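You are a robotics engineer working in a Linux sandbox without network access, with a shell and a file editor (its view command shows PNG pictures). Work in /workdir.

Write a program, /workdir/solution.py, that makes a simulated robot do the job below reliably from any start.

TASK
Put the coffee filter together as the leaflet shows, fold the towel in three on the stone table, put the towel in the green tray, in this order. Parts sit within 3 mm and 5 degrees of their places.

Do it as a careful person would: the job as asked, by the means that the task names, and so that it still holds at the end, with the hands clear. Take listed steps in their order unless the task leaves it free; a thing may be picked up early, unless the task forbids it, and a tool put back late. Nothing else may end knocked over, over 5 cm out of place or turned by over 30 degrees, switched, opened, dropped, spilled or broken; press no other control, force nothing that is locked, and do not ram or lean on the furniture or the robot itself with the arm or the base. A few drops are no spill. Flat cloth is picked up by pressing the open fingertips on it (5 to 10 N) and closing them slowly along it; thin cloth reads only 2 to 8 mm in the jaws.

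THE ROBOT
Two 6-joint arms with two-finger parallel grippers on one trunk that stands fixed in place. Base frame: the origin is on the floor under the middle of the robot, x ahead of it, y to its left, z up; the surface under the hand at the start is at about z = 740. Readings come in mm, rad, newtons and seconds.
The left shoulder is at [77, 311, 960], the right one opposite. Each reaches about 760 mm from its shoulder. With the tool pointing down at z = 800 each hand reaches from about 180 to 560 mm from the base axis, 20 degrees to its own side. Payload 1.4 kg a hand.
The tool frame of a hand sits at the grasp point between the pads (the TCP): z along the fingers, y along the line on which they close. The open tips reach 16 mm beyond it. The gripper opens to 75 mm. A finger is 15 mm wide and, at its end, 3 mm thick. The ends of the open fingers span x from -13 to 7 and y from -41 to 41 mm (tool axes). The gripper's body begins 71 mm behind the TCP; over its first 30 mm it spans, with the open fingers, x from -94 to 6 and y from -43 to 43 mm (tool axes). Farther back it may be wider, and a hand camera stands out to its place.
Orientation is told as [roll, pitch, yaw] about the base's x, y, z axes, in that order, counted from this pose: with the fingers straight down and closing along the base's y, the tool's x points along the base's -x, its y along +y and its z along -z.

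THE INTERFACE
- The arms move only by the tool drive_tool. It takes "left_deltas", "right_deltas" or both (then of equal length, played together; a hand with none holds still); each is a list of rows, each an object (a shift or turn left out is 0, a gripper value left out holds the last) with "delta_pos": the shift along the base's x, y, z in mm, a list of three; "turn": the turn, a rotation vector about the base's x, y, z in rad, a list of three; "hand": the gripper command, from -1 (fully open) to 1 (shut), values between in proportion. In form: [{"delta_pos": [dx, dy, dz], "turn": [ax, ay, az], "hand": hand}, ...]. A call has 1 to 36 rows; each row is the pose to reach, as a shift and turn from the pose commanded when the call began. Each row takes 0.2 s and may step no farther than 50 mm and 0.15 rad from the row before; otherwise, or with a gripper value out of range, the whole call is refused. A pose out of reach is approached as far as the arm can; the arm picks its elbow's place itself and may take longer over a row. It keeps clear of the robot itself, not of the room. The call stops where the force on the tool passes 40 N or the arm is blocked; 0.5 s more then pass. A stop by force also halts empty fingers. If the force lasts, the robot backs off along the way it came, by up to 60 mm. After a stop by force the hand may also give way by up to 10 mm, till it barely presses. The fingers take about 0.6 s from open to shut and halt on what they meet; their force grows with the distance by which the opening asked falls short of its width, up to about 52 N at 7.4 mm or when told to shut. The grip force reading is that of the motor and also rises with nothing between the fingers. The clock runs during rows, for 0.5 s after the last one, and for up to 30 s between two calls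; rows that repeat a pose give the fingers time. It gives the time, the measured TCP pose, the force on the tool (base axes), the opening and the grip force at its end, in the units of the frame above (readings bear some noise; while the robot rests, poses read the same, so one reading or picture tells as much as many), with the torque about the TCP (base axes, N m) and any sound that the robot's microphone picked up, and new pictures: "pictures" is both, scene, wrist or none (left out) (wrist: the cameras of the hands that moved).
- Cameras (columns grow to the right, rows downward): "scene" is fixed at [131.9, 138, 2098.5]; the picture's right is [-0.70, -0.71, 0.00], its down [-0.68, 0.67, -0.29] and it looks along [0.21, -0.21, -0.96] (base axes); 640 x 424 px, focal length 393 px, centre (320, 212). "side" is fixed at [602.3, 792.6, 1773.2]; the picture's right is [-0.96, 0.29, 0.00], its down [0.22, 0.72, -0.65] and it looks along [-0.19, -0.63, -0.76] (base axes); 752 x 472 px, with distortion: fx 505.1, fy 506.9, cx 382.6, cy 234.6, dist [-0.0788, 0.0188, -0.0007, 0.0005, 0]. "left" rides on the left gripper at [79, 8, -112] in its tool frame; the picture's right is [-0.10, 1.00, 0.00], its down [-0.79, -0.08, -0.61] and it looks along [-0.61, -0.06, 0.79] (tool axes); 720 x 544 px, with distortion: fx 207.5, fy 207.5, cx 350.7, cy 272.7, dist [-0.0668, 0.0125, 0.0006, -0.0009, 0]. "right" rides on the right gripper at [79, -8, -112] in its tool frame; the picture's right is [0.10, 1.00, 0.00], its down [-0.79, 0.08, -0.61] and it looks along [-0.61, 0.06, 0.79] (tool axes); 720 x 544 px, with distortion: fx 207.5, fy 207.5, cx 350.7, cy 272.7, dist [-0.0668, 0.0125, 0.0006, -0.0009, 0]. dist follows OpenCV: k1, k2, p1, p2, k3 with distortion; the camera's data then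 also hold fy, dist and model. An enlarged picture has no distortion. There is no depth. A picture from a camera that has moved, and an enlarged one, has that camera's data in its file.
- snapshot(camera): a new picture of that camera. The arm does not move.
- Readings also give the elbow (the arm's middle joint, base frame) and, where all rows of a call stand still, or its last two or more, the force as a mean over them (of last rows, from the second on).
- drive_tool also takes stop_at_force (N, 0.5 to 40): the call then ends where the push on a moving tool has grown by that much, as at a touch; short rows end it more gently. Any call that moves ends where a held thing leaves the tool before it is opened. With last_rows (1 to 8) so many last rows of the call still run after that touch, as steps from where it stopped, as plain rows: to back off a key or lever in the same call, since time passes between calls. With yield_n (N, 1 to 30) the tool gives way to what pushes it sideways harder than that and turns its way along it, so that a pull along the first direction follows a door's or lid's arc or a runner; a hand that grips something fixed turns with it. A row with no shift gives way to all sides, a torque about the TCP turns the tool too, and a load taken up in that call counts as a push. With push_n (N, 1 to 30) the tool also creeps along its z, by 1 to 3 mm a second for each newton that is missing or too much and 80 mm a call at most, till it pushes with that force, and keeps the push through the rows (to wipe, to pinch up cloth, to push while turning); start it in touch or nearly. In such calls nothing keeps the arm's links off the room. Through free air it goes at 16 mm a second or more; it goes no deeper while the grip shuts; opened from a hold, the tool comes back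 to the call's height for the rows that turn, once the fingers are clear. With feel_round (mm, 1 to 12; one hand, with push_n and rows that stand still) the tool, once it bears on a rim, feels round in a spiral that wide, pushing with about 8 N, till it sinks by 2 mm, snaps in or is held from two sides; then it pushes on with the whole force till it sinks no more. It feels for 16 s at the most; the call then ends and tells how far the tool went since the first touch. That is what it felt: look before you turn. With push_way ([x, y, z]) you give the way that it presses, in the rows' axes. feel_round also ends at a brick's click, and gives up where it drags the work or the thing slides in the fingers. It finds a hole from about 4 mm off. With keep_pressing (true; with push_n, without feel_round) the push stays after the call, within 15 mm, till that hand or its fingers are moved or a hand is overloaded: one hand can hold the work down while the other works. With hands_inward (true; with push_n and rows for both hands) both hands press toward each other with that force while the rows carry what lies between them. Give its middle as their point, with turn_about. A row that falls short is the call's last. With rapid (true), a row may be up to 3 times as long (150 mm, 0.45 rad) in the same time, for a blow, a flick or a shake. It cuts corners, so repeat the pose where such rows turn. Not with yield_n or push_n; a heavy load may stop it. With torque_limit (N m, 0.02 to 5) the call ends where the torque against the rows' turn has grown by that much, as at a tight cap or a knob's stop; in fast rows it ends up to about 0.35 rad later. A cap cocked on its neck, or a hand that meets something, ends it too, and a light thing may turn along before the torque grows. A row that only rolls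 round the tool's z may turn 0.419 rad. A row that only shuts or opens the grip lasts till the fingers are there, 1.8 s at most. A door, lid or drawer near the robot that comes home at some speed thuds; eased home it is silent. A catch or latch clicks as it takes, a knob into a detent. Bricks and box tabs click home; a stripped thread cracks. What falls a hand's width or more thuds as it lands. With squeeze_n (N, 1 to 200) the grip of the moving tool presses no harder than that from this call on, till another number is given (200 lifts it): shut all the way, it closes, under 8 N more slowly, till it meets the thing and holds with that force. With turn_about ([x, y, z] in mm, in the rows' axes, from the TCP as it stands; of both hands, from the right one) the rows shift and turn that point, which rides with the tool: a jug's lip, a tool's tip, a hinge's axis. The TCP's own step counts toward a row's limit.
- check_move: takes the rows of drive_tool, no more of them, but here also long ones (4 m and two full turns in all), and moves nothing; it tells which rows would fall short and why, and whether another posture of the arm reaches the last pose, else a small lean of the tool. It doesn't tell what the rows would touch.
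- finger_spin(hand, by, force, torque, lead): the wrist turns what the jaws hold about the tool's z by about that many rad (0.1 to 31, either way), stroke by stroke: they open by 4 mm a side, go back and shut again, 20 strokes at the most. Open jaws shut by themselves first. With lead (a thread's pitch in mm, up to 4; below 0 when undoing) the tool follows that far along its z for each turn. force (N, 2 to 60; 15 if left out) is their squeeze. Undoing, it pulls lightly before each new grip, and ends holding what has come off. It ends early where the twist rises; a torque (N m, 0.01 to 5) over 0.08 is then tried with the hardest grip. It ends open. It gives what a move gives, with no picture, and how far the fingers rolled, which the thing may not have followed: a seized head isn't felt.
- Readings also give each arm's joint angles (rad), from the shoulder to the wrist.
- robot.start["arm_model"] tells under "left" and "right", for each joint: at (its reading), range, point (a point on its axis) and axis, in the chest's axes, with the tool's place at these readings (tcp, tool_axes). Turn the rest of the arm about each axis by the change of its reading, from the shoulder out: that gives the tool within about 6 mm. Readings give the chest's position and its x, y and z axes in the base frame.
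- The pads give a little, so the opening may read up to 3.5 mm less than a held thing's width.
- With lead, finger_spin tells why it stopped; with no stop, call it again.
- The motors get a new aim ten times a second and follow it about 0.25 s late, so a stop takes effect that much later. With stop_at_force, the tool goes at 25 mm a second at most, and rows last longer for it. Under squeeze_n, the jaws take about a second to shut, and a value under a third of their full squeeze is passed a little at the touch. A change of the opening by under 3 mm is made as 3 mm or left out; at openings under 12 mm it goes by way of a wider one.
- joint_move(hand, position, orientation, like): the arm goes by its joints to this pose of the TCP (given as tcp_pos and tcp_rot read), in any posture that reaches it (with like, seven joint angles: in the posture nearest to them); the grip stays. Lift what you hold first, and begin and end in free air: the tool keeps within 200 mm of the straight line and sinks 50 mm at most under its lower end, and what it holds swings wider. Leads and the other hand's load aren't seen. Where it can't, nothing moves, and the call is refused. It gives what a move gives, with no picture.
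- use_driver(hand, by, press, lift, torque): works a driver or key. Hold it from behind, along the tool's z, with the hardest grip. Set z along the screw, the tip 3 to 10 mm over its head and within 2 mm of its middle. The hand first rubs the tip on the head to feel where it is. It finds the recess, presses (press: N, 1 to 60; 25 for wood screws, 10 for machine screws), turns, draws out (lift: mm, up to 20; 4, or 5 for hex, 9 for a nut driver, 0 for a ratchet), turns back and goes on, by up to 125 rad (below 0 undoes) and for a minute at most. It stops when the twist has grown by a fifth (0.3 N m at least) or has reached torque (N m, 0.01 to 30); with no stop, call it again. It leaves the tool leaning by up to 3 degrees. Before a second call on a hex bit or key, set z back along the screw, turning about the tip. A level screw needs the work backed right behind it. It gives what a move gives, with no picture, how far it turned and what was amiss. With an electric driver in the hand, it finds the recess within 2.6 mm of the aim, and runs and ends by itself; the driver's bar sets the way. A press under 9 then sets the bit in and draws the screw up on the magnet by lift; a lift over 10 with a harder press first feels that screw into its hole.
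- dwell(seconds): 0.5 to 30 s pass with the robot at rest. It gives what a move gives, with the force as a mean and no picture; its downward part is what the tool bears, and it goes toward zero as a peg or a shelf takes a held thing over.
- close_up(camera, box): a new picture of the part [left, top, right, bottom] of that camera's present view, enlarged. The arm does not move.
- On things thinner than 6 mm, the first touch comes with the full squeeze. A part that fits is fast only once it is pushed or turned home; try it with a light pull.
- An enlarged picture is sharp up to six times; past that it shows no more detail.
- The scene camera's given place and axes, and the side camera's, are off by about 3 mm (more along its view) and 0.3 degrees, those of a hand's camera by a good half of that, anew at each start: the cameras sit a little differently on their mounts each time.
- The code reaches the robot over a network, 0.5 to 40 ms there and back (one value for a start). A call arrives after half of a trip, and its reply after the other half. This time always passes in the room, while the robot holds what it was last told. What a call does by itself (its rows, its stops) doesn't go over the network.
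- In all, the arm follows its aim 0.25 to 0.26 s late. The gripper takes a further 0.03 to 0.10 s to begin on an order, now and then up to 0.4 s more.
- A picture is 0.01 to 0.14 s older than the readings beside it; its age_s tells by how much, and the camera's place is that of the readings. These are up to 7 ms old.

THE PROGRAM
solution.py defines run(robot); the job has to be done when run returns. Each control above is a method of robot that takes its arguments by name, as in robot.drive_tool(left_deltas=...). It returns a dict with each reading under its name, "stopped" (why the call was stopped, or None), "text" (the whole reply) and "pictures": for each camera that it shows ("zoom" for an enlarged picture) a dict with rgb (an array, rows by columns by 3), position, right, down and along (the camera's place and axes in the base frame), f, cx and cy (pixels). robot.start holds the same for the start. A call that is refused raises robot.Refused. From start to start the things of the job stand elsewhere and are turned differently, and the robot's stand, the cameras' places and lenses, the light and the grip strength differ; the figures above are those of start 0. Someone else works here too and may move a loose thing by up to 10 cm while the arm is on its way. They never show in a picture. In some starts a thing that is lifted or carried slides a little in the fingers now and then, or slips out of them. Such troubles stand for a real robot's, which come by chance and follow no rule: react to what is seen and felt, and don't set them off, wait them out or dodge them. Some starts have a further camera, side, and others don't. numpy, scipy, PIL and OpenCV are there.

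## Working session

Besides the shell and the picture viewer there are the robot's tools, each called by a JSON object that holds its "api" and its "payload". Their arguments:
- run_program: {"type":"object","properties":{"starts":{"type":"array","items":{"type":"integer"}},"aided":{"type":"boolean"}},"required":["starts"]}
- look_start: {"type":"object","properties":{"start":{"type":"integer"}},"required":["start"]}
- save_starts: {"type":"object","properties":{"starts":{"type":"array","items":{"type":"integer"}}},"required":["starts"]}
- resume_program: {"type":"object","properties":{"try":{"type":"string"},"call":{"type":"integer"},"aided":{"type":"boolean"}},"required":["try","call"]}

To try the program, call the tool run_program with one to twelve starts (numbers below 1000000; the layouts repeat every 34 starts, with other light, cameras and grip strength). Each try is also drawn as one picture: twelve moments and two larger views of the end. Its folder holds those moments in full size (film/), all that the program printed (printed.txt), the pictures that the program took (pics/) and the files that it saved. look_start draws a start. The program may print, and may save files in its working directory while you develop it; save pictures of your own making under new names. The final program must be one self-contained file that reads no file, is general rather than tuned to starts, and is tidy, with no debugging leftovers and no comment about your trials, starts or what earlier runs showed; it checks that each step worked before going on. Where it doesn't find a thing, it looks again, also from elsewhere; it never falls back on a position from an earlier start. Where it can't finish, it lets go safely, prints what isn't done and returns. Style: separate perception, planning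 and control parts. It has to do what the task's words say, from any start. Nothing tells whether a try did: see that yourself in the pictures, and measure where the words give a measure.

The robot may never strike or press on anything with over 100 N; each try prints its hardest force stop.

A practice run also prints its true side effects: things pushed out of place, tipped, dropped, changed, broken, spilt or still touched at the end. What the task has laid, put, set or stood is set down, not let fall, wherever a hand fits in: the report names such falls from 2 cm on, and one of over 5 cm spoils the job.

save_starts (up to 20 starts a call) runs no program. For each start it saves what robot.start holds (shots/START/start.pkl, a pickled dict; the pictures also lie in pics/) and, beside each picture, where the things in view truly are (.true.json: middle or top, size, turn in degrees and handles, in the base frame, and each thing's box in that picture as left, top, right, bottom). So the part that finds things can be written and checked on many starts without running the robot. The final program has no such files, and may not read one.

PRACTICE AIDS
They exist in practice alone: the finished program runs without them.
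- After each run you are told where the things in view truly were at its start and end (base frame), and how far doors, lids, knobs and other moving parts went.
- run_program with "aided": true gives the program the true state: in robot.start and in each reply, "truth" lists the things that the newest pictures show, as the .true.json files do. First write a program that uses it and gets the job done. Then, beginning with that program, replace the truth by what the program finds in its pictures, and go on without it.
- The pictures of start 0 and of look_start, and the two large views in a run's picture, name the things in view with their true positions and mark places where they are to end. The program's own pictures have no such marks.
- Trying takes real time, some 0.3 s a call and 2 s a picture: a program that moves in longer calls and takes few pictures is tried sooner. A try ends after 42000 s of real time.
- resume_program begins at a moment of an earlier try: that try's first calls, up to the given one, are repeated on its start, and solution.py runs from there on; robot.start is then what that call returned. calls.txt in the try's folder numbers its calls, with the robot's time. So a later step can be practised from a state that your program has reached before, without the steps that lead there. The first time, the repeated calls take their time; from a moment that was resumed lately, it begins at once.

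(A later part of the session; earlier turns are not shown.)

```bash
cd /workdir; cat src/k_cloth.py src/fc_plan_tray.py src/n_run.py
```

```text
# ======================================================================== control: cloth

class ClothHands:
    """Pinching and carrying cloth."""

    WIDE, EMPTY, FULL_PINCH = 45.0, 0.55, 1.15

    def __init__(self, bench):
        self.bench, self.rig, self.arms = bench, bench.rig, bench.rig.arms

    def tip(self, side):
        position, axes = self.arms[side].pose
        return position + axes @ FINGERTIP

    def stance(self, side):
        roll, _, yaw = angles_of(self.arms[side].aim[1])
        return stance(self.tip(side), self.tip(side)[2], yaw, roll)

    def raised(self, side, z):
        """The hand's stance, at this height if that is higher."""
        return at_height(self.stance(side), max(self.tip(side)[2], z))

    def span(self):
        return norm(self.tip("left") - self.tip("right"))

    def tension(self):
        """The pull between the hands, as the swing joints feel it, which have the least friction."""
        swings = {side: left_of(heading(arm.kinematics.bearing(self.tip(side)))) for side, arm in self.arms.items()}
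        shares = np.array([swings[side] @ unit(self.tip(OTHER[side]) - self.tip(side))[:2] for side in SIDES])
        return shares @ [swings[side] @ self.arms[side].force[:2] for side in SIDES] / (shares @ shares)

    def holding(self, sides=SIDES):
        return [side for side in sides if self.EMPTY < self.arms[side].opening < 28]

    def carry(self, ways, step=40.0, openings=None, best_tilt=0.1, **options):
        """Follow the ways, also after the cloth has slipped; tells whether the hands got to the ends."""
        route = Route(self.bench.room, self.arms, ways, step, best_tilt)
        if route.lack > Route.MARGIN:
            raise Failure("there is no clear way for the hands")
        paths = route.paths(openings)
        for _ in range(4):
            if self.rig.play(paths, **options):
                return True
            if self.rig.stopped or not self.rig.cut_short:
                break
            gaps = sum(np.linalg.norm([p for p, _, _ in path] - self.arms[side].pose[0], axis=1)
                       for side, path in paths.items())
            paths = {side: path[int(gaps.argmin()):] for side, path in paths.items()}
        return False

    def press(self, widths, shifts, squeeze):
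        """Press the fingertips down while the fingers go through these openings."""
        for _ in range(4):
            self.rig.stand(widths, shifts, push_n=7.0, push_way=[0, 0, -1], squeeze_n=squeeze)
            if not self.rig.cut_short:
                break
            widths, shifts = {side: [0.0, 0.0] for side in widths}, None

    def close(self, pinches):
        """Close the fingers slowly along the cloth, and harder where it has not yet folded up between them."""
        self.rig.settle({side: self.arms[side].aim for side in pinches}, 2.0, 1)
        shares = np.r_[np.zeros(8), np.linspace(0, 1, 8)]
        self.press({side: pinch.width * (1 - shares) for side, pinch in pinches.items()},
                   {side: np.outer(np.r_[shares[1:], 1], at(pinch.sweep, 0)) for side, pinch in pinches.items()}, 15.0)
        stiff = [side for side, pinch in pinches.items() if self.arms[side].opening > 8 or pinch.edge.layers > 1]
        if stiff:
            self.press({side: [0.0] * 2 for side in stiff}, None, 32.0)

    def pinch(self, pinches):
        """Make the pinches; gives the hands that then hold cloth."""
        if not self.carry({side: pinch.way() for side, pinch in pinches.items()}, (45.0, 40.0, 14.0),
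                          {side: pinch.width for side, pinch in pinches.items()}):
            self.rig.stand({side: [self.WIDE] for side in pinches})
            return []
        self.close(pinches)
        return [side for side in self.holding(pinches) if self.arms[side].opening > self.FULL_PINCH]

    def open_empty(self):
        """Open the hands that are shut on nothing, or on too little to be felt."""
        sides = [side for side in SIDES if self.arms[side].opening <= self.EMPTY]
        if sides:
            self.rig.stand({side: [self.WIDE] * 2 for side in sides})

    def wipe(self, side, outward, floor, places):
        """Loosen a grip and go through places (outward, height), as far out as there is room."""
        here = self.stance(side)
        space = self.bench.room.finger_space(here[:2] + np.outer(np.arange(12, 58), outward))
        reach = np.argmax(np.r_[space, -1] < 0)
        self.rig.stand({side: [max(self.arms[side].opening + 8, 14.0)] * 2})
        self.carry({side: [stance(here[:2] + min(out, reach) * outward, floor + height, *here[3:])
                           for out, height in places]}, 14.0)

    def smooth_out(self, floor=TABLE_Z):
        """Let go of the cloth's side edges and unroll them, each while the other hand holds the cloth in place."""
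        leftward, stroke = unit((self.tip("left") - self.tip("right"))[:2]), [(4, 7), (38, 7), (45, 38)]
        self.wipe("left", leftward, floor, stroke + [(-8, 42), (-8, 10)])
        self.rig.stand({"left": [None] * 4}, push_n=4.0, push_way=[0, 0, -1], keep_pressing=True)
        self.wipe("right", -leftward, floor, stroke)
        self.let_go(SIDES, 22.0)

    def slide(self, way, tilt):
        """Take the tray by its rim with the right hand and lead it along a way; tells whether it came along."""
        arm, width = self.arms["right"], 20.0
        approach = [at_height(way[0], z) for z in (TRAVEL_Z, TRAY_RIM_Z + 12)]
        self.carry({"right": approach}, (45.0, 35.0), {"right": width}, tilt)
        self.rig.settle({"right": arm.aim}, 1.5, 2)
        try:
            if not self.carry({"right": way[:1]}, 10.0, best_tilt=tilt, stop_at_force=14.0):
                return False
            self.rig.stand({"right": [0.0] * 2}, squeeze_n=50.0)
            eased = {"right": [at_height(place, place[2] + 2) for place in way]}
            return bool(self.holding(["right"]) and self.carry(eased, 25.0, best_tilt=tilt) and self.holding(["right"]))
        finally:
            self.let_go(["right"], width)

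    def shove(self, side, first, last, tilt):
        """Feel for the table with a hand's open fingertips and lead them just over it from one stance to another."""
        self.carry({side: [at_height(first, z) for z in (TRAVEL_Z, BOARD_Z + 40, BOARD_Z + 8)]},
                   (45.0, 40.0, 14.0), {side: FULL_OPENING}, tilt)
        self.rig.settle({side: self.arms[side].aim}, 1.5, 2)
        self.rig.stand({side: [None] * 10}, push_n=3.0, push_way=[0, 0, -1])
        z = self.tip(side)[2] + 3
        places = np.linspace(at_height(first, z), at_height(last, z), 2 + int(norm(last - first) / 25))
        on_table = abs(z - TABLE_Z - 8 * np.sin(tilt)) < 11
        for place in places if on_table else ():
            if not self.rig.play(Route(self.bench.room.bare(), self.arms, {side: [place]}, 6.0, tilt).paths()):
                break
            self.rig.nudge(side, FINGERTIP, at(self.tip(side), z), 0.8, 2)
        self.rig.shift(side, at(-10 * unit((last - first)[:2]), 10))
        self.rig.shift(side, (TRAVEL_Z - self.tip(side)[2]) * UP)

    def let_go(self, sides, width=WIDE):
        """Open the fingers so far, draw them up and open them wide."""
        self.rig.stand({side: [width] * 2 for side in sides})
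        ways = {side: [self.raised(side, z) for z in (self.tip(side)[2] + 25, TRAVEL_Z)] for side in sides}
        self.rig.play(Route(self.bench.room, self.arms, ways, (15.0, 45.0)).paths())
        if width < self.WIDE:
            self.rig.stand({side: [self.WIDE] * 2 for side in sides})


# ======================================================================== planning: the tray and the board

TRAY_GAPS = (28.0, 20.0, 10.0)


def tray_dock(packet, room):
    """The tray's place beyond the folded towel, nearer to it or shifted sideways as far as the room asks."""
    docks = []
    for aside, gap in itertools.product((*range(0, 81, 10), -15, -30, -45), TRAY_GAPS):
        dock = Rect(packet.point(-aside, -(packet.width + TRAY_SIZE[1]) / 2 - gap), packet.angle, *TRAY_SIZE)
        docks.append((min(room.tray_space(dock.outline()).min(), 18 if gap > TRAY_GAPS[-1] else 2), dock))
    return max(docks, key=by_worth)[1]


class TrayErrand:
    """The tray's trip round the folded towel to just beyond it, and home again.

    Only there do both hands reach it. The right hand slides it by its left rim, which comes to face the towel.
    Where the passage is too narrow for that, it carries the tray over the towel. A towel that has to be folded anew
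    is taken out at an outpost: the tray's home, unless that is under the robot's platform.
    """

    DETOURS = np.mgrid[-300:301:20, -300:301:20].reshape(2, -1).T
    LIFT, HOME_TOLERANCE = 36.0, 35.0

    def __init__(self, tray, lane, table):
        self.home = Rect(tray.middle, table.angle + wrap(tray.angle - table.angle, np.pi), *TRAY_SIZE)
        self.half_turned = (self.home.angle + lane.angle + np.pi / 2) / 2
        hidden = platform_space(self.home.middle) < 100
        self.outpost = Rect(self.home.point(170 * hidden, 0), self.home.angle, *TRAY_SIZE)
        self.returns = 0

    def has_arrived(self, tray, goal):
        """Whether the tray is back at a goal. Short slides are lost in the soft wrist, so each try asks for less."""
        self.returns += 1
        return lies_at(tray, goal, min(5 + 6 * self.returns, self.HOME_TOLERANCE))

    @staticmethod
    def space(room, middles, angle, towel, carried):
        """The room round the tray at these places. A tray that is carried may be over the towel, off the platform."""
        tray = Rect((0, 0), angle, *TRAY_SIZE)
        outlines = middles[:, None] + tray.outline()
        beside = np.inf
        if towel:
            beside = np.c_[towel.distance(outlines), tray.distance(towel.corners() - middles[:, None])].min(axis=1) - 8
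        if carried:
            beside = np.maximum(beside - 40, platform_space(outlines).min(axis=1))
        return np.minimum(room.tray_space(outlines).min(axis=1), beside)

    def course(self, room, goal, towel, carried):
        """Places that lead the tray to a goal by a short and roomy way while it turns evenly, and the least room."""
        start = np.r_[room.tray.middle, self.half_turned + wrap(room.tray.angle - self.half_turned, np.pi)]
        line = np.linspace(start, np.r_[goal.middle, goal.angle], 5 + int(5 * abs(goal.angle - start[2])))
        spaces = np.array([self.space(room, place[:2] + self.DETOURS, place[2], towel, carried) for place in line])
        costs = 8.0 * np.maximum(30 - spaces, 0) ** 2
        costs[[0, -1]] = np.where(self.DETOURS.any(axis=1), np.inf, 0)
        chosen = cheapest_chain(costs, np.sum((self.DETOURS[:, None] - self.DETOURS) ** 2, axis=-1))
        return ([Rect(place[:2] + detour, place[2], *TRAY_SIZE) for place, detour in zip(line, self.DETOURS[chosen])],
                spaces[np.arange(len(line)), chosen][2:-1].min())

    def ways(self, course, carried):
        """The hand's stances along a course for several grips on the rim, each with the grip's lever."""
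        steps = [(place, 0.0) for place in course]
        if carried:
            free = list(itertools.takewhile(lambda place: platform_space(place.outline()).min() > 8, course[::-1]))
            steps[len(course) - len(free) + 1:-1] = [(place, self.LIFT) for place in free[::-1]]
        for grip in range(-120, 121, 40):
            yield abs(grip), [stance(place.point(grip, TRAY_SIZE[1] / 2 - 1.5), TRAY_FLOOR_Z + 6 + lift, place.angle)
                              for place, lift in steps]

    def move(self, planner, goal, towel):
        """The way and the steady tilt of the hand that takes the tray to a goal, past the towel if given; or None."""
        for carried, margin in ((False, 6), (True, 0)):
            (course, space), moves = self.course(planner.room, goal, towel, carried), []
            for lever, way in self.ways(course, carried) if space > margin else ():
                tilts = Route(planner.room, planner.arms, {"right": way}, np.inf).tilts["right"]
                tilt = tilts[abs(tilts - 0.1).argmax()]
                moves.append((abs(tilt) + lever / 300, way, tilt))
            for _, way, tilt in sorted(moves, key=by_worth):
                if planner.fits({"right": [at_height(way[0], TRAVEL_Z)] + way}, 60.0):
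                    return way, tilt
        return None


def board_strokes(room, arms, goal):
    """Strokes (hand, first and last stance) with which fingertips push the board sideways to a goal.

    The right hand guides it with both fingers; where that cannot get behind it, the left one nudges it with one.
    Both aim at its weight, which the stack draws toward the near end, and the single finger also steers it.
    """
    board, goal = (Rect(place.middle, room.table.angle + wrap(place.angle - room.table.angle, np.pi), *BOARD_SIZE)
                   for place in (room.board, goal))
    way, half = goal.middle - board.middle, BOARD_SIZE[1] / 2
    sense, stack = np.sign(way @ board.across), board.local(room.posts[0])[0]
    for gap in (85, 100, 115, 130):
        first, last = (stance(place.point(stack + gap, -sense * (half + play)), TABLE_Z, place.angle + np.pi / 2)
                       for place, play in ((board, 22), (goal, 6)))
        if norm(first[:2] - arms["right"].kinematics.base) < 622:
            yield "right", first, last
    aim = 0.3 * stack - half * unit(way) @ board.along + 300 * (board.angle - goal.angle)
    for along in sorted(range(-110, 41, 10), key=lambda along: abs(along - aim)):
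        finger = board.point(along, half + 10) - 16 * unit(way)
        yaw = arms["left"].kinematics.bearing(finger)
        first = stance(finger + 41 * left_of(heading(yaw)), TABLE_Z, yaw)
        if sense < 0 and along > aim - 170:
            yield "left", first, first + stance(min(norm(way) + 18, 90) * unit(way), 0, 0)


def board_stroke(room, arms, goal):
    """The first such stroke that has room, with the hand's steady tilt; or None. The stack goes along with it."""
    for side, first, last in board_strokes(room, arms, goal):
        ends = Route(room, arms, {side: [first]}, np.inf), Route(room.bare(), arms, {side: [last]}, np.inf)
        if all(route.lack <= 0 for route in ends):
            return side, first, last, max(route.tilts[side][0] for route in ends)
    return None


def board_aside(room):
    """Where the board leaves room for the work of both hands, and the left one can still fetch it back."""
    axes = np.array([room.table.along, room.table.across])
    shift = np.clip([400, 495] - axes @ room.board.middle, [-75, 0], [0, 230])
    return Rect(room.board.middle + shift @ axes, room.board.angle, *BOARD_SIZE)


def lies_at(place, goal, tolerance):
    """Whether a rectangle stands within so many mm of another all round."""
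    return goal.distance(place.corners()).max() < tolerance


# ======================================================================== the whole job

def attempt(step, task):
    """Do a step; tells whether it has worked, and says what is left undone if not."""
    try:
        step()
    except Failure as failure:
        print(f"Not done: {task}. Reason: {failure}.")
        return False
    return True


def run(robot):
    bench = Bench(Rig(robot))
    towel_task = "fold the towel and put it in the tray"
    whole_task = f"put the coffee filter together, {towel_task}"
    if attempt(bench.calibrate, whole_task):
        coffee_filter = FilterJob(bench)
        if attempt(coffee_filter.run, whole_task):
            towel = TowelJob(bench)
            attempt(towel.run, towel_task)
            attempt(towel.return_tray, "put the tray back in its place")
            attempt(towel.return_board, "put the board back in its place")
            attempt(coffee_filter.confirm, "keep the coffee filter together")
    attempt(bench.park, "draw the hands back")
```

```bash
cd /workdir; cat src/g_control.py; cd dev; W=170 ./lg.sh 070 '^(SHOVE|LANE)' 184 286 218 320
```

```text
# ======================================================================== control

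class Arm:
    """One arm: its readings, its true pose and an estimate of the pose last commanded."""

    FRICTION = np.array([0.0015, 0.005, 0.003, 0.013, 0.011, 0.013])

    def __init__(self, side, start):
        self.side, self.sign = side, 1.0 if side == "left" else -1.0
        self.kinematics = Kinematics(start["arm_model"][side], start["chest position"], start["chest axes"])
        self.errors = ArmErrors(self.kinematics)
        self.lean, self.lead, self.unsure = np.zeros(6), np.zeros(6), True
        self.read(start)
        self.aim = self.pose

    def read(self, reply):
        self.joints = np.array(reply[self.side + "_joint angles"], float)[Kinematics.JOINTS]
        self.read_pose = (np.array(reply[self.side + "_tcp_pos"], float), attitude(*reply[self.side + "_tcp_rot"]))
        self.opening = float(reply[self.side + "_opening"])
        self.force = np.array(reply[self.side + "_contact_force"], float)

    @property
    def angles(self):
        return self.joints + self.errors.shift(self.joints, self.lean)

    @property
    def pose(self):
        return self.kinematics.forward(self.angles)

    def reaches(self, position, axes, margin=0.08):
        """For each pose, whether all joints keep this margin to the ends of their ranges."""
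        q = self.kinematics.inverse(position, axes) - self.errors.values[:6]
        low, high = self.kinematics.limits.T
        bent = q[..., 2] > self.kinematics.straight_elbow + 0.2 + 2.5 * margin
        return bent & np.all((q > low + margin) & (q < high - margin), axis=-1)

    def angles_for(self, position, axes):
        """The true joint angles for a pose, with the fingers leaning outward where only that reaches."""
        hinge = at(-left_of(heading(self.kinematics.bearing(position))), 0)
        choices = Rotation.from_rotvec(np.arange(0.0, 1.0, 0.02)[:, None] * hinge).as_matrix() @ axes
        good = self.reaches(position, choices, 0.0)
        if not good.any():
            raise Failure(f"the {self.side} hand cannot reach {np.round(position).tolist()}")
        return self.kinematics.inverse(position, choices[good.argmax()])

    def reading_for(self, angles, lean):
        return angles - self.errors.shift(angles - self.errors.values[:6], lean)

    def least_tilt(self, point, yaw, own=np.zeros(3), margin=0.08):
        """The least outward tilt at which the tool's point own reaches each point; inf if none does."""
        tilts = np.arange(0.0, 1.55, 0.05)
        axes = attitude(0.0, -tilts, np.asarray(yaw)[..., None])
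        good = self.reaches(np.asarray(point)[..., None, :] - axes @ own, axes, margin)
        return np.where(good.any(-1), tilts[good.argmax(-1)], np.inf)

    def commands(self, path, reversal):
        """Joint commands along a path, each led by the friction that the joint will meet."""
        q, lean, lead, plan = self.angles, self.lean, self.lead, []
        for position, axes, _ in path:
            goal = self.angles_for(position, axes)
            new_lean = np.clip(lean + (goal - q) / (0.001 + 0.15 * self.FRICTION), -1, 1)
            lead = lead + reversal * (new_lean - lean) * self.FRICTION
            q, lean = goal, new_lean
            plan.append((self.reading_for(goal, lean) + lead, lean))
        return plan

    def arrived(self, command, lean, moved, plain):
        """Update the friction estimate after a call that ended at this command."""
        expected = lean * self.FRICTION
        surprise = command - self.joints - expected
        odd = not plain or np.any(abs(surprise) > 0.02 + self.FRICTION)
        self.lean = lean
        self.lead = expected if odd or self.unsure else expected + np.where(moved, 0.5, 1.0) * surprise
        self.unsure = odd


def line(start, position=None, axes=None, opening=None, step=40.0, count=None):
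    """Waypoints (position, axes, opening) on the straight way from start."""
    position = start[0] if position is None else np.asarray(position, float)
    turn = np.zeros(3) if axes is None else rotvec(axes @ start[1].T)
    count = count or int(max(1, np.ceil(norm(position - start[0]) / step), np.ceil(norm(turn) / 0.12)))
    return [(start[0] + (position - start[0]) * i / count, rotation(turn * i / count) @ start[1], opening)
            for i in range(1, count + 1)]


def through(start, poses, step=40.0):
    """Waypoints from start through poses given as (position, axes) or (position, axes, opening)."""
    path = []
    for pose in poses:
        path += line(path[-1] if path else start, *pose, step=step)
    return path


def grip_command(opening):
    return float(np.clip(1 - 2 * opening / FULL_OPENING, -1, 1))


class Rig:
    """The robot's arms and cameras, in true poses."""

    def __init__(self, robot):
        self.robot = robot
        self.arms = {side: Arm(side, robot.start) for side in SIDES}
        self.scene_error = np.zeros(6)
        self.lenses = {name: View(robot.start["pictures"][name]) for name in SIDES + ("scene",)}
        for side, arm in self.arms.items():
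            position, axes = arm.read_pose
            self.lenses[side] = self.lenses[side].moved(axes.T, -axes.T @ position)
        self.stopped, self.cut_short, self.still, self.time = None, False, True, 0.0

    def take(self, reply):
        for arm in self.arms.values():
            arm.read(reply)
        self.cut_short = bool(reply["stopped"]) or "stopped in row" in reply["text"]
        self.stopped, self.still, self.time = reply["stopped"], False, reply["time_s"]

    def rest(self):
        """Let the arms come to rest, so that a picture fits the readings."""
        if not self.still:
            self.take(self.robot.dwell(seconds=0.5))
            self.still = True

    @staticmethod
    def rows(arm, commands, openings):
        p0, r0 = arm.kinematics.forward(arm.joints + arm.lead)
        rows = []
        for command, opening in zip(commands, openings):
            position, axes = arm.kinematics.forward(command)
            rows.append({"delta_pos": (position - p0).tolist(), "turn": rotvec(axes @ r0.T).tolist()})
            if opening is not None:
                rows[-1]["hand"] = grip_command(opening)
        return rows

    def divided(self, plans):
        """Each arm's rows (command, lean, opening), with the steps that are too long divided."""
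        plans = {side: [(self.arms[side].joints + self.arms[side].lead, None, None)] + plan
                 for side, plan in plans.items()}
        sizes = []
        for side, plan in plans.items():
            poses = [self.arms[side].kinematics.forward(entry[0]) for entry in plan]
            sizes.append([max(norm(p1 - p0) / 49, norm(rotvec(r1 @ r0.T)) / 0.147)
                          for (p0, r0), (p1, r1) in zip(poses, poses[1:])])
        parts = [1 if size < 1 else int(np.ceil(1.2 * size)) for size in np.max(sizes, axis=0)]
        return {side: [(a[0] + (b[0] - a[0]) * (k + 1) / n, b[1], b[2])
                       for a, b, n in zip(plan, plan[1:], parts) for k in range(n)] for side, plan in plans.items()}

    def play(self, paths, reversal=1.0, **options):
        """Move the hands together along paths of equal length; tells whether they got to the ends."""
        plans = {side: [(*entry, point[2]) for entry, point in zip(self.arms[side].commands(path, reversal), path)]
                 for side, path in paths.items()}
        whole = True
        while whole and any(plans.values()):
            plans = self.divided(plans)
            count = max(map(len, plans.values()))
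            size = int(np.ceil(count / np.ceil(count / 36)))
            whole = self.play_rows({side: plan[:size] for side, plan in plans.items()}, options)
            plans = {side: plan[size:] for side, plan in plans.items()}
        for side, path in paths.items():
            self.arms[side].aim = path[-1][:2] if whole else self.arms[side].pose
        return whole

    def play_rows(self, plans, options):
        before, whole = {side: self.arms[side].joints for side in plans}, True
        self.drive({side: self.rows(self.arms[side], [row[0] for row in plan], [row[2] for row in plan])
                    for side, plan in plans.items()}, options)
        for side, plan in plans.items():
            arm = self.arms[side]
            short = self.cut_short or norm(arm.kinematics.forward(plan[-1][0])[0] - arm.read_pose[0]) > 25
            command, lean, _ = min(plan, key=lambda row: norm(row[0] - arm.joints)) if short else plan[-1]
            arm.arrived(command, lean, abs(arm.joints - before[side]) > 0.003, not short)
            whole &= not short
        return whole

    def drive(self, rows, options):
        try:
            self.take(self.robot.drive_tool(**{side + "_deltas": rows[side] for side in rows}, **options))
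        except self.robot.Refused as refusal:
            raise Failure(f"a move was refused ({refusal})") from refusal

    def move(self, side, position=None, axes=None, opening=None, step=40.0, **options):
        return self.play({side: line(self.arms[side].aim, position, axes, opening, step)}, **options)

    def move_all(self, poses, step=40.0, **options):
        """Take several hands through their poses, in step with each other from pose to pose."""
        paths = {side: [] for side in poses}
        for goals in zip(*poses.values()):
            starts = {side: paths[side][-1] if paths[side] else self.arms[side].aim for side in poses}
            count = max(len(line(starts[side], *goal, step=step)) for side, goal in zip(poses, goals))
            for side, goal in zip(poses, goals):
                paths[side] += line(starts[side], *goal, count=count)
        return self.play(paths, **options)

    def settle(self, poses, tolerance=1.5, tries=3):
        """Work off what friction has left between the hands and their poses."""
        for _ in range(tries):
            paths = {}
            for side, (position, axes) in poses.items():
                p, r = self.arms[side].pose
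                if norm(p - position) > tolerance or norm(rotvec(r @ axes.T)) > 0.012 * tolerance:
                    self.arms[side].unsure = True
                    self.arms[side].lead = self.arms[side].lean * Arm.FRICTION
                    paths[side] = line((p, r), position, axes, step=15.0)
            if not paths:
                break
            self.play(paths, reversal=0.75)

    def shift(self, side, way, **options):
        """Move a hand by this much from where it truly is, without turning it."""
        start = self.arms[side].pose
        return self.play({side: line(start, start[0] + way, step=10.0)}, **options)

    def nudge(self, side, own, goal, tolerance, tries=4):
        """Bring the tool's point own to the goal with the three stiff joints alone."""
        arm = self.arms[side]
        for count in range(tries):
            self.rest()
            position, axes, points, hinges = arm.kinematics.chain(arm.angles)
            point = position + axes @ own
            if norm((goal - point) * [1, 1, 0.6]) < tolerance:
                break
            step = np.linalg.solve(np.cross(hinges[:3], point - points[:3]).T, goal - point)
            self.play({side: [(*arm.kinematics.forward(arm.angles + np.r_[step, 0, 0, 0]), None)]},
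                      reversal=0.35 if count else 0.7)

    def stand(self, openings, shifts=None, **options):
        """Work the fingers through these openings (None holds), with no step of the arms but these small shifts."""
        rows = {side: [{} if w is None else {"hand": grip_command(w)} for w in widths]
                for side, widths in openings.items()}
        for side in shifts or ():
            for row, shift in zip(rows[side], shifts[side]):
                row["delta_pos"] = shift.tolist()
        self.drive(rows, options)
        if "push_n" in options:
            for side in openings:
                arm = self.arms[side]
                arm.aim, arm.unsure = arm.pose, True

    def is_clear(self, paths):
        """Whether the robot itself finds these paths free and in reach."""
        rows = {}
        for side, path in paths.items():
            arm = self.arms[side]
            commands = [command for command, _ in arm.commands(path[::-1][::1 + len(path) // 36][::-1], 0.0)]
            rows[side + "_deltas"] = self.rows(arm, commands, [None] * len(commands))
        try:
            return "short" not in self.robot.check_move(**rows)["text"]
        except self.robot.Refused:
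            return False

    def true_view(self, camera, view):
        if camera == "scene":
            return correct_scene(view, self.scene_error)
        arm = self.arms[camera]
        return arm.errors.correct(view, arm.joints, arm.lean)

    def lens(self, camera):
        """A camera as it now truly stands, without a new picture."""
        if camera == "scene":
            return self.true_view(camera, self.lenses[camera])
        position, axes = self.arms[camera].read_pose
        return self.true_view(camera, self.lenses[camera].moved(axes, position))

    def raw_picture(self, camera):
        self.rest()
        return View(self.robot.snapshot(camera=camera)["pictures"][camera])

    def picture(self, camera):
        return self.true_view(camera, self.raw_picture(camera))

    def close_up(self, camera, points):
        """An enlarged picture that holds these points, as far as the camera sees them."""
        self.rest()
        lens = self.lens(camera)
        pixels = np.clip(lens.project(points), 0, lens.size)
        low, high = pixels.min(0), pixels.max(0)
        half = lens.size * np.clip(np.max((high - low) / lens.size), 1 / 6, 0.95) / 2
        middle = np.clip((low + high) / 2, half, lens.size - half)
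        box = [int(round(v)) for v in np.r_[middle - half, middle + half]]
        return self.true_view(camera, View(self.robot.close_up(camera=camera, box=box)["pictures"]["zoom"]))


def around(point, radius):
    """Points that bound a ball."""
    return np.asarray(point, float) + radius * np.r_[np.eye(3), -np.eye(3)]
== 184
LANE None
SHOVE #355-391 right [[335, -144], [517, 20]] tilt 0.35 ([426.0, -105.0], -135.0, [-118, -26], 873.0) -> ([579.0, 34.0], -139.0, [-122, -19], 873.0)
SHOVE #392-412 right [[485, 0], [517, 20]] tilt 0.35 ([579.0, 34.0], -139.0, [-122, -19], 873.0) -> ([582.0, 37.0], -138.0, [-124, -15], 873.0)
SHOVE #413-434 right [[488, 2], [517, 20]] tilt 0.35 ([582.0, 37.0], -138.0, [-124, -15], 873.0) -> ([591.0, 44.0], -136.0, [-124, -14], 873.0)
LANE (array([ 460., -180.]), 0.0, {'left': (array([ 340., -240.]), array([388.4,  40.9])), 'right': (array([300., -90.]), array([ 207.9, -359.7]))})
LANE (array([ 460., -180.]), 0.0, {'left': (array([ 340., -240.]), array([388.4,  40.9])), 'right': (array([300., -90.]), array([ 207.9, -359.7]))})
LANE (array([ 460., -180.]), 0.0, {'left': (array([ 340., -240.]), array([388.4,  40.9])), 'right': (array([300., -90.]), array([ 207.9, -359.7]))})
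LANE (array([ 460., -180.]), 0.0, {'left': (array([ 340., -240.]), array([388.4,  40.9])), 'right': (array([300., -90.]), array([ 207.9, -359.7]))})
LANE (array([ 460., -180.]), 0.0, {'left': (array([ 340., -240.]), array([388.4,  40.9])), 'right': (array([300., -90.]), array([ 207.9, -359.7]))})
SHOVE #800-827 left [[632, 178], [564, 119]] tilt 0.40 ([591.0, 44.0], -136.0, [-124, -14], 873.0) -> ([557.0, 5.0], -124.0, [-123, -13], 873.0)
SHOVE #828-853 left [[653, 91], [584, 34]] tilt 0.60 ([557.0, 5.0], -124.0, [-123, -13], 873.0) -> ([507.0, -21.0], -141.0, [-123, -14], 873.0)
SHOVE #854-880 right [[547, 58], [446, -32]] tilt 0.50 ([507.0, -21.0], -141.0, [-123, -14], 873.0) -> ([423.0, -110.0], -134.0, [-123, -12], 873.0)
== 218
LANE None
SHOVE #235-253 right [[334, -139], [501, 40]] tilt 0.35 ([426.0, -105.0], -135.0, [-118, -24], 873.0) -> ([428.0, -102.0], -135.0, [-125, -18], 873.0)
SHOVE #255-277 right [[337, -132], [501, 40]] tilt 0.35 ([428.0, -102.0], -135.0, [-125, -18], 873.0) -> ([474.0, -54.0], -137.0, [-129, -21], 873.0)
SHOVE #278-315 right [[380, -85], [501, 40]] tilt 0.35 ([474.0, -54.0], -137.0, [-129, -21], 873.0) -> ([578.0, 48.0], -140.0, [-130, -21], 873.0)
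LANE (array([ 480., -220.]), 0.0, {'left': (array([ 320., -250.]), array([368.4,  30.9])), 'right': (array([320., -70.]), array([ 227.9, -339.7]))})
LANE (array([ 480., -220.]), 0.0, {'left': (array([ 320., -250.]), array([368.4,  30.9])), 'right': (array([320., -70.]), array([ 227.9, -339.7]))})
run>run>run>attempt>run>dev_g>    if J.rig.robot.t>DEV.get('limit',1e9)+60: raise SystemError('time')>SystemError: time>
== 286
LANE None
SHOVE #216-256 right [[331, -139], [517, 19]] tilt 0.35 ([426.0, -105.0], -135.0, [-118, -24], 873.0) -> ([548.0, -14.0], -149.0, [-136, -3], 873.0)
SHOVE #257-277 right [[450, -31], [517, 19]] tilt 0.35 ([548.0, -14.0], -149.0, [-136, -3], 873.0) -> ([600.0, 40.0], -138.0, [-135, -4], 873.0)
LANE (array([ 460., -180.]), 0.0, {'left': (array([ 340., -240.]), array([388.4,  40.9])), 'right': (array([380., -30.]), array([ 224. , -268.5]))})
SHOVE #865-890 left [[647, 173], [575, 120]] tilt 0.50 ([600.0, 40.0], -138.0, [-135, -4], 873.0) -> ([555.0, 9.0], -131.0, [-135, -3], 873.0)
SHOVE #891-917 left [[619, 117], [551, 58]] tilt 0.45 ([555.0, 9.0], -131.0, [-135, -3], 873.0) -> ([495.0, -26.0], -148.0, [-134, -2], 873.0)
SHOVE #918-953 right [[546, 45], [446, -33]] tilt 0.45 ([495.0, -26.0], -148.0, [-134, -2], 873.0) -> ([425.0, -107.0], -134.0, [-135, -2], 873.0)
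== 320
LANE None
SHOVE #210-263 right [[326, -139], [515, 18]] tilt 0.35 ([426.0, -105.0], -135.0, [-118, -25], 873.0) -> ([427.0, -104.0], -135.0, [-130, -2], 873.0)
SHOVE #264-319 right [[332, -143], [515, 18]] tilt 0.35 ([427.0, -104.0], -135.0, [-130, -2], 873.0) -> ([428.0, -103.0], -135.0, [-130, 0], 873.0)
SHOVE #321-375 right [[328, -136], [515, 18]] tilt 0.35 ([428.0, -103.0], -135.0, [-130, 0], 873.0) -> ([432.0, -101.0], -136.0, [-130, 0], 873.0)
SHOVE #376-430 right [[336, -137], [515, 18]] tilt 0.35 ([432.0, -101.0], -136.0, [-130, 0], 873.0) -> ([481.0, -57.0], -139.0, [-130, -2], 873.0)
SHOVE #431-470 right [[384, -90], [515, 18]] tilt 0.35 ([481.0, -57.0], -139.0, [-130, -2], 873.0) -> ([486.0, -52.0], -139.0, [-130, -2], 873.0)
SHOVE #471-509 right [[388, -85], [515, 18]] tilt 0.35 ([486.0, -52.0], -139.0, [-130, -2], 873.0) -> ([533.0, -21.0], -146.0, [-134, -4], 873.0)
SHOVE #510-537 right [[433, -44], [515, 18]] tilt 0.35 ([533.0, -21.0], -146.0, [-134, -4], 873.0) -> ([549.0, -15.0], -151.0, [-138, -3], 873.0)
SHOVE #538-559 right [[448, -30], [515, 18]] tilt 0.35 ([549.0, -15.0], -151.0, [-138, -3], 873.0) -> ([596.0, 38.0], -137.0, [-139, -5], 873.0)
LANE (array([ 480., -220.]), 0.0, {'left': (array([ 320., -250.]), array([368.4,  30.9])), 'right': (array([320., -70.]), array([ 227.9, -339.7]))})
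run>run>run>attempt>run>from_table>dev_sv>    if self.rig.robot.t>DEV.get('limit',1e9): raise SystemError('time')>SystemError: time>
```

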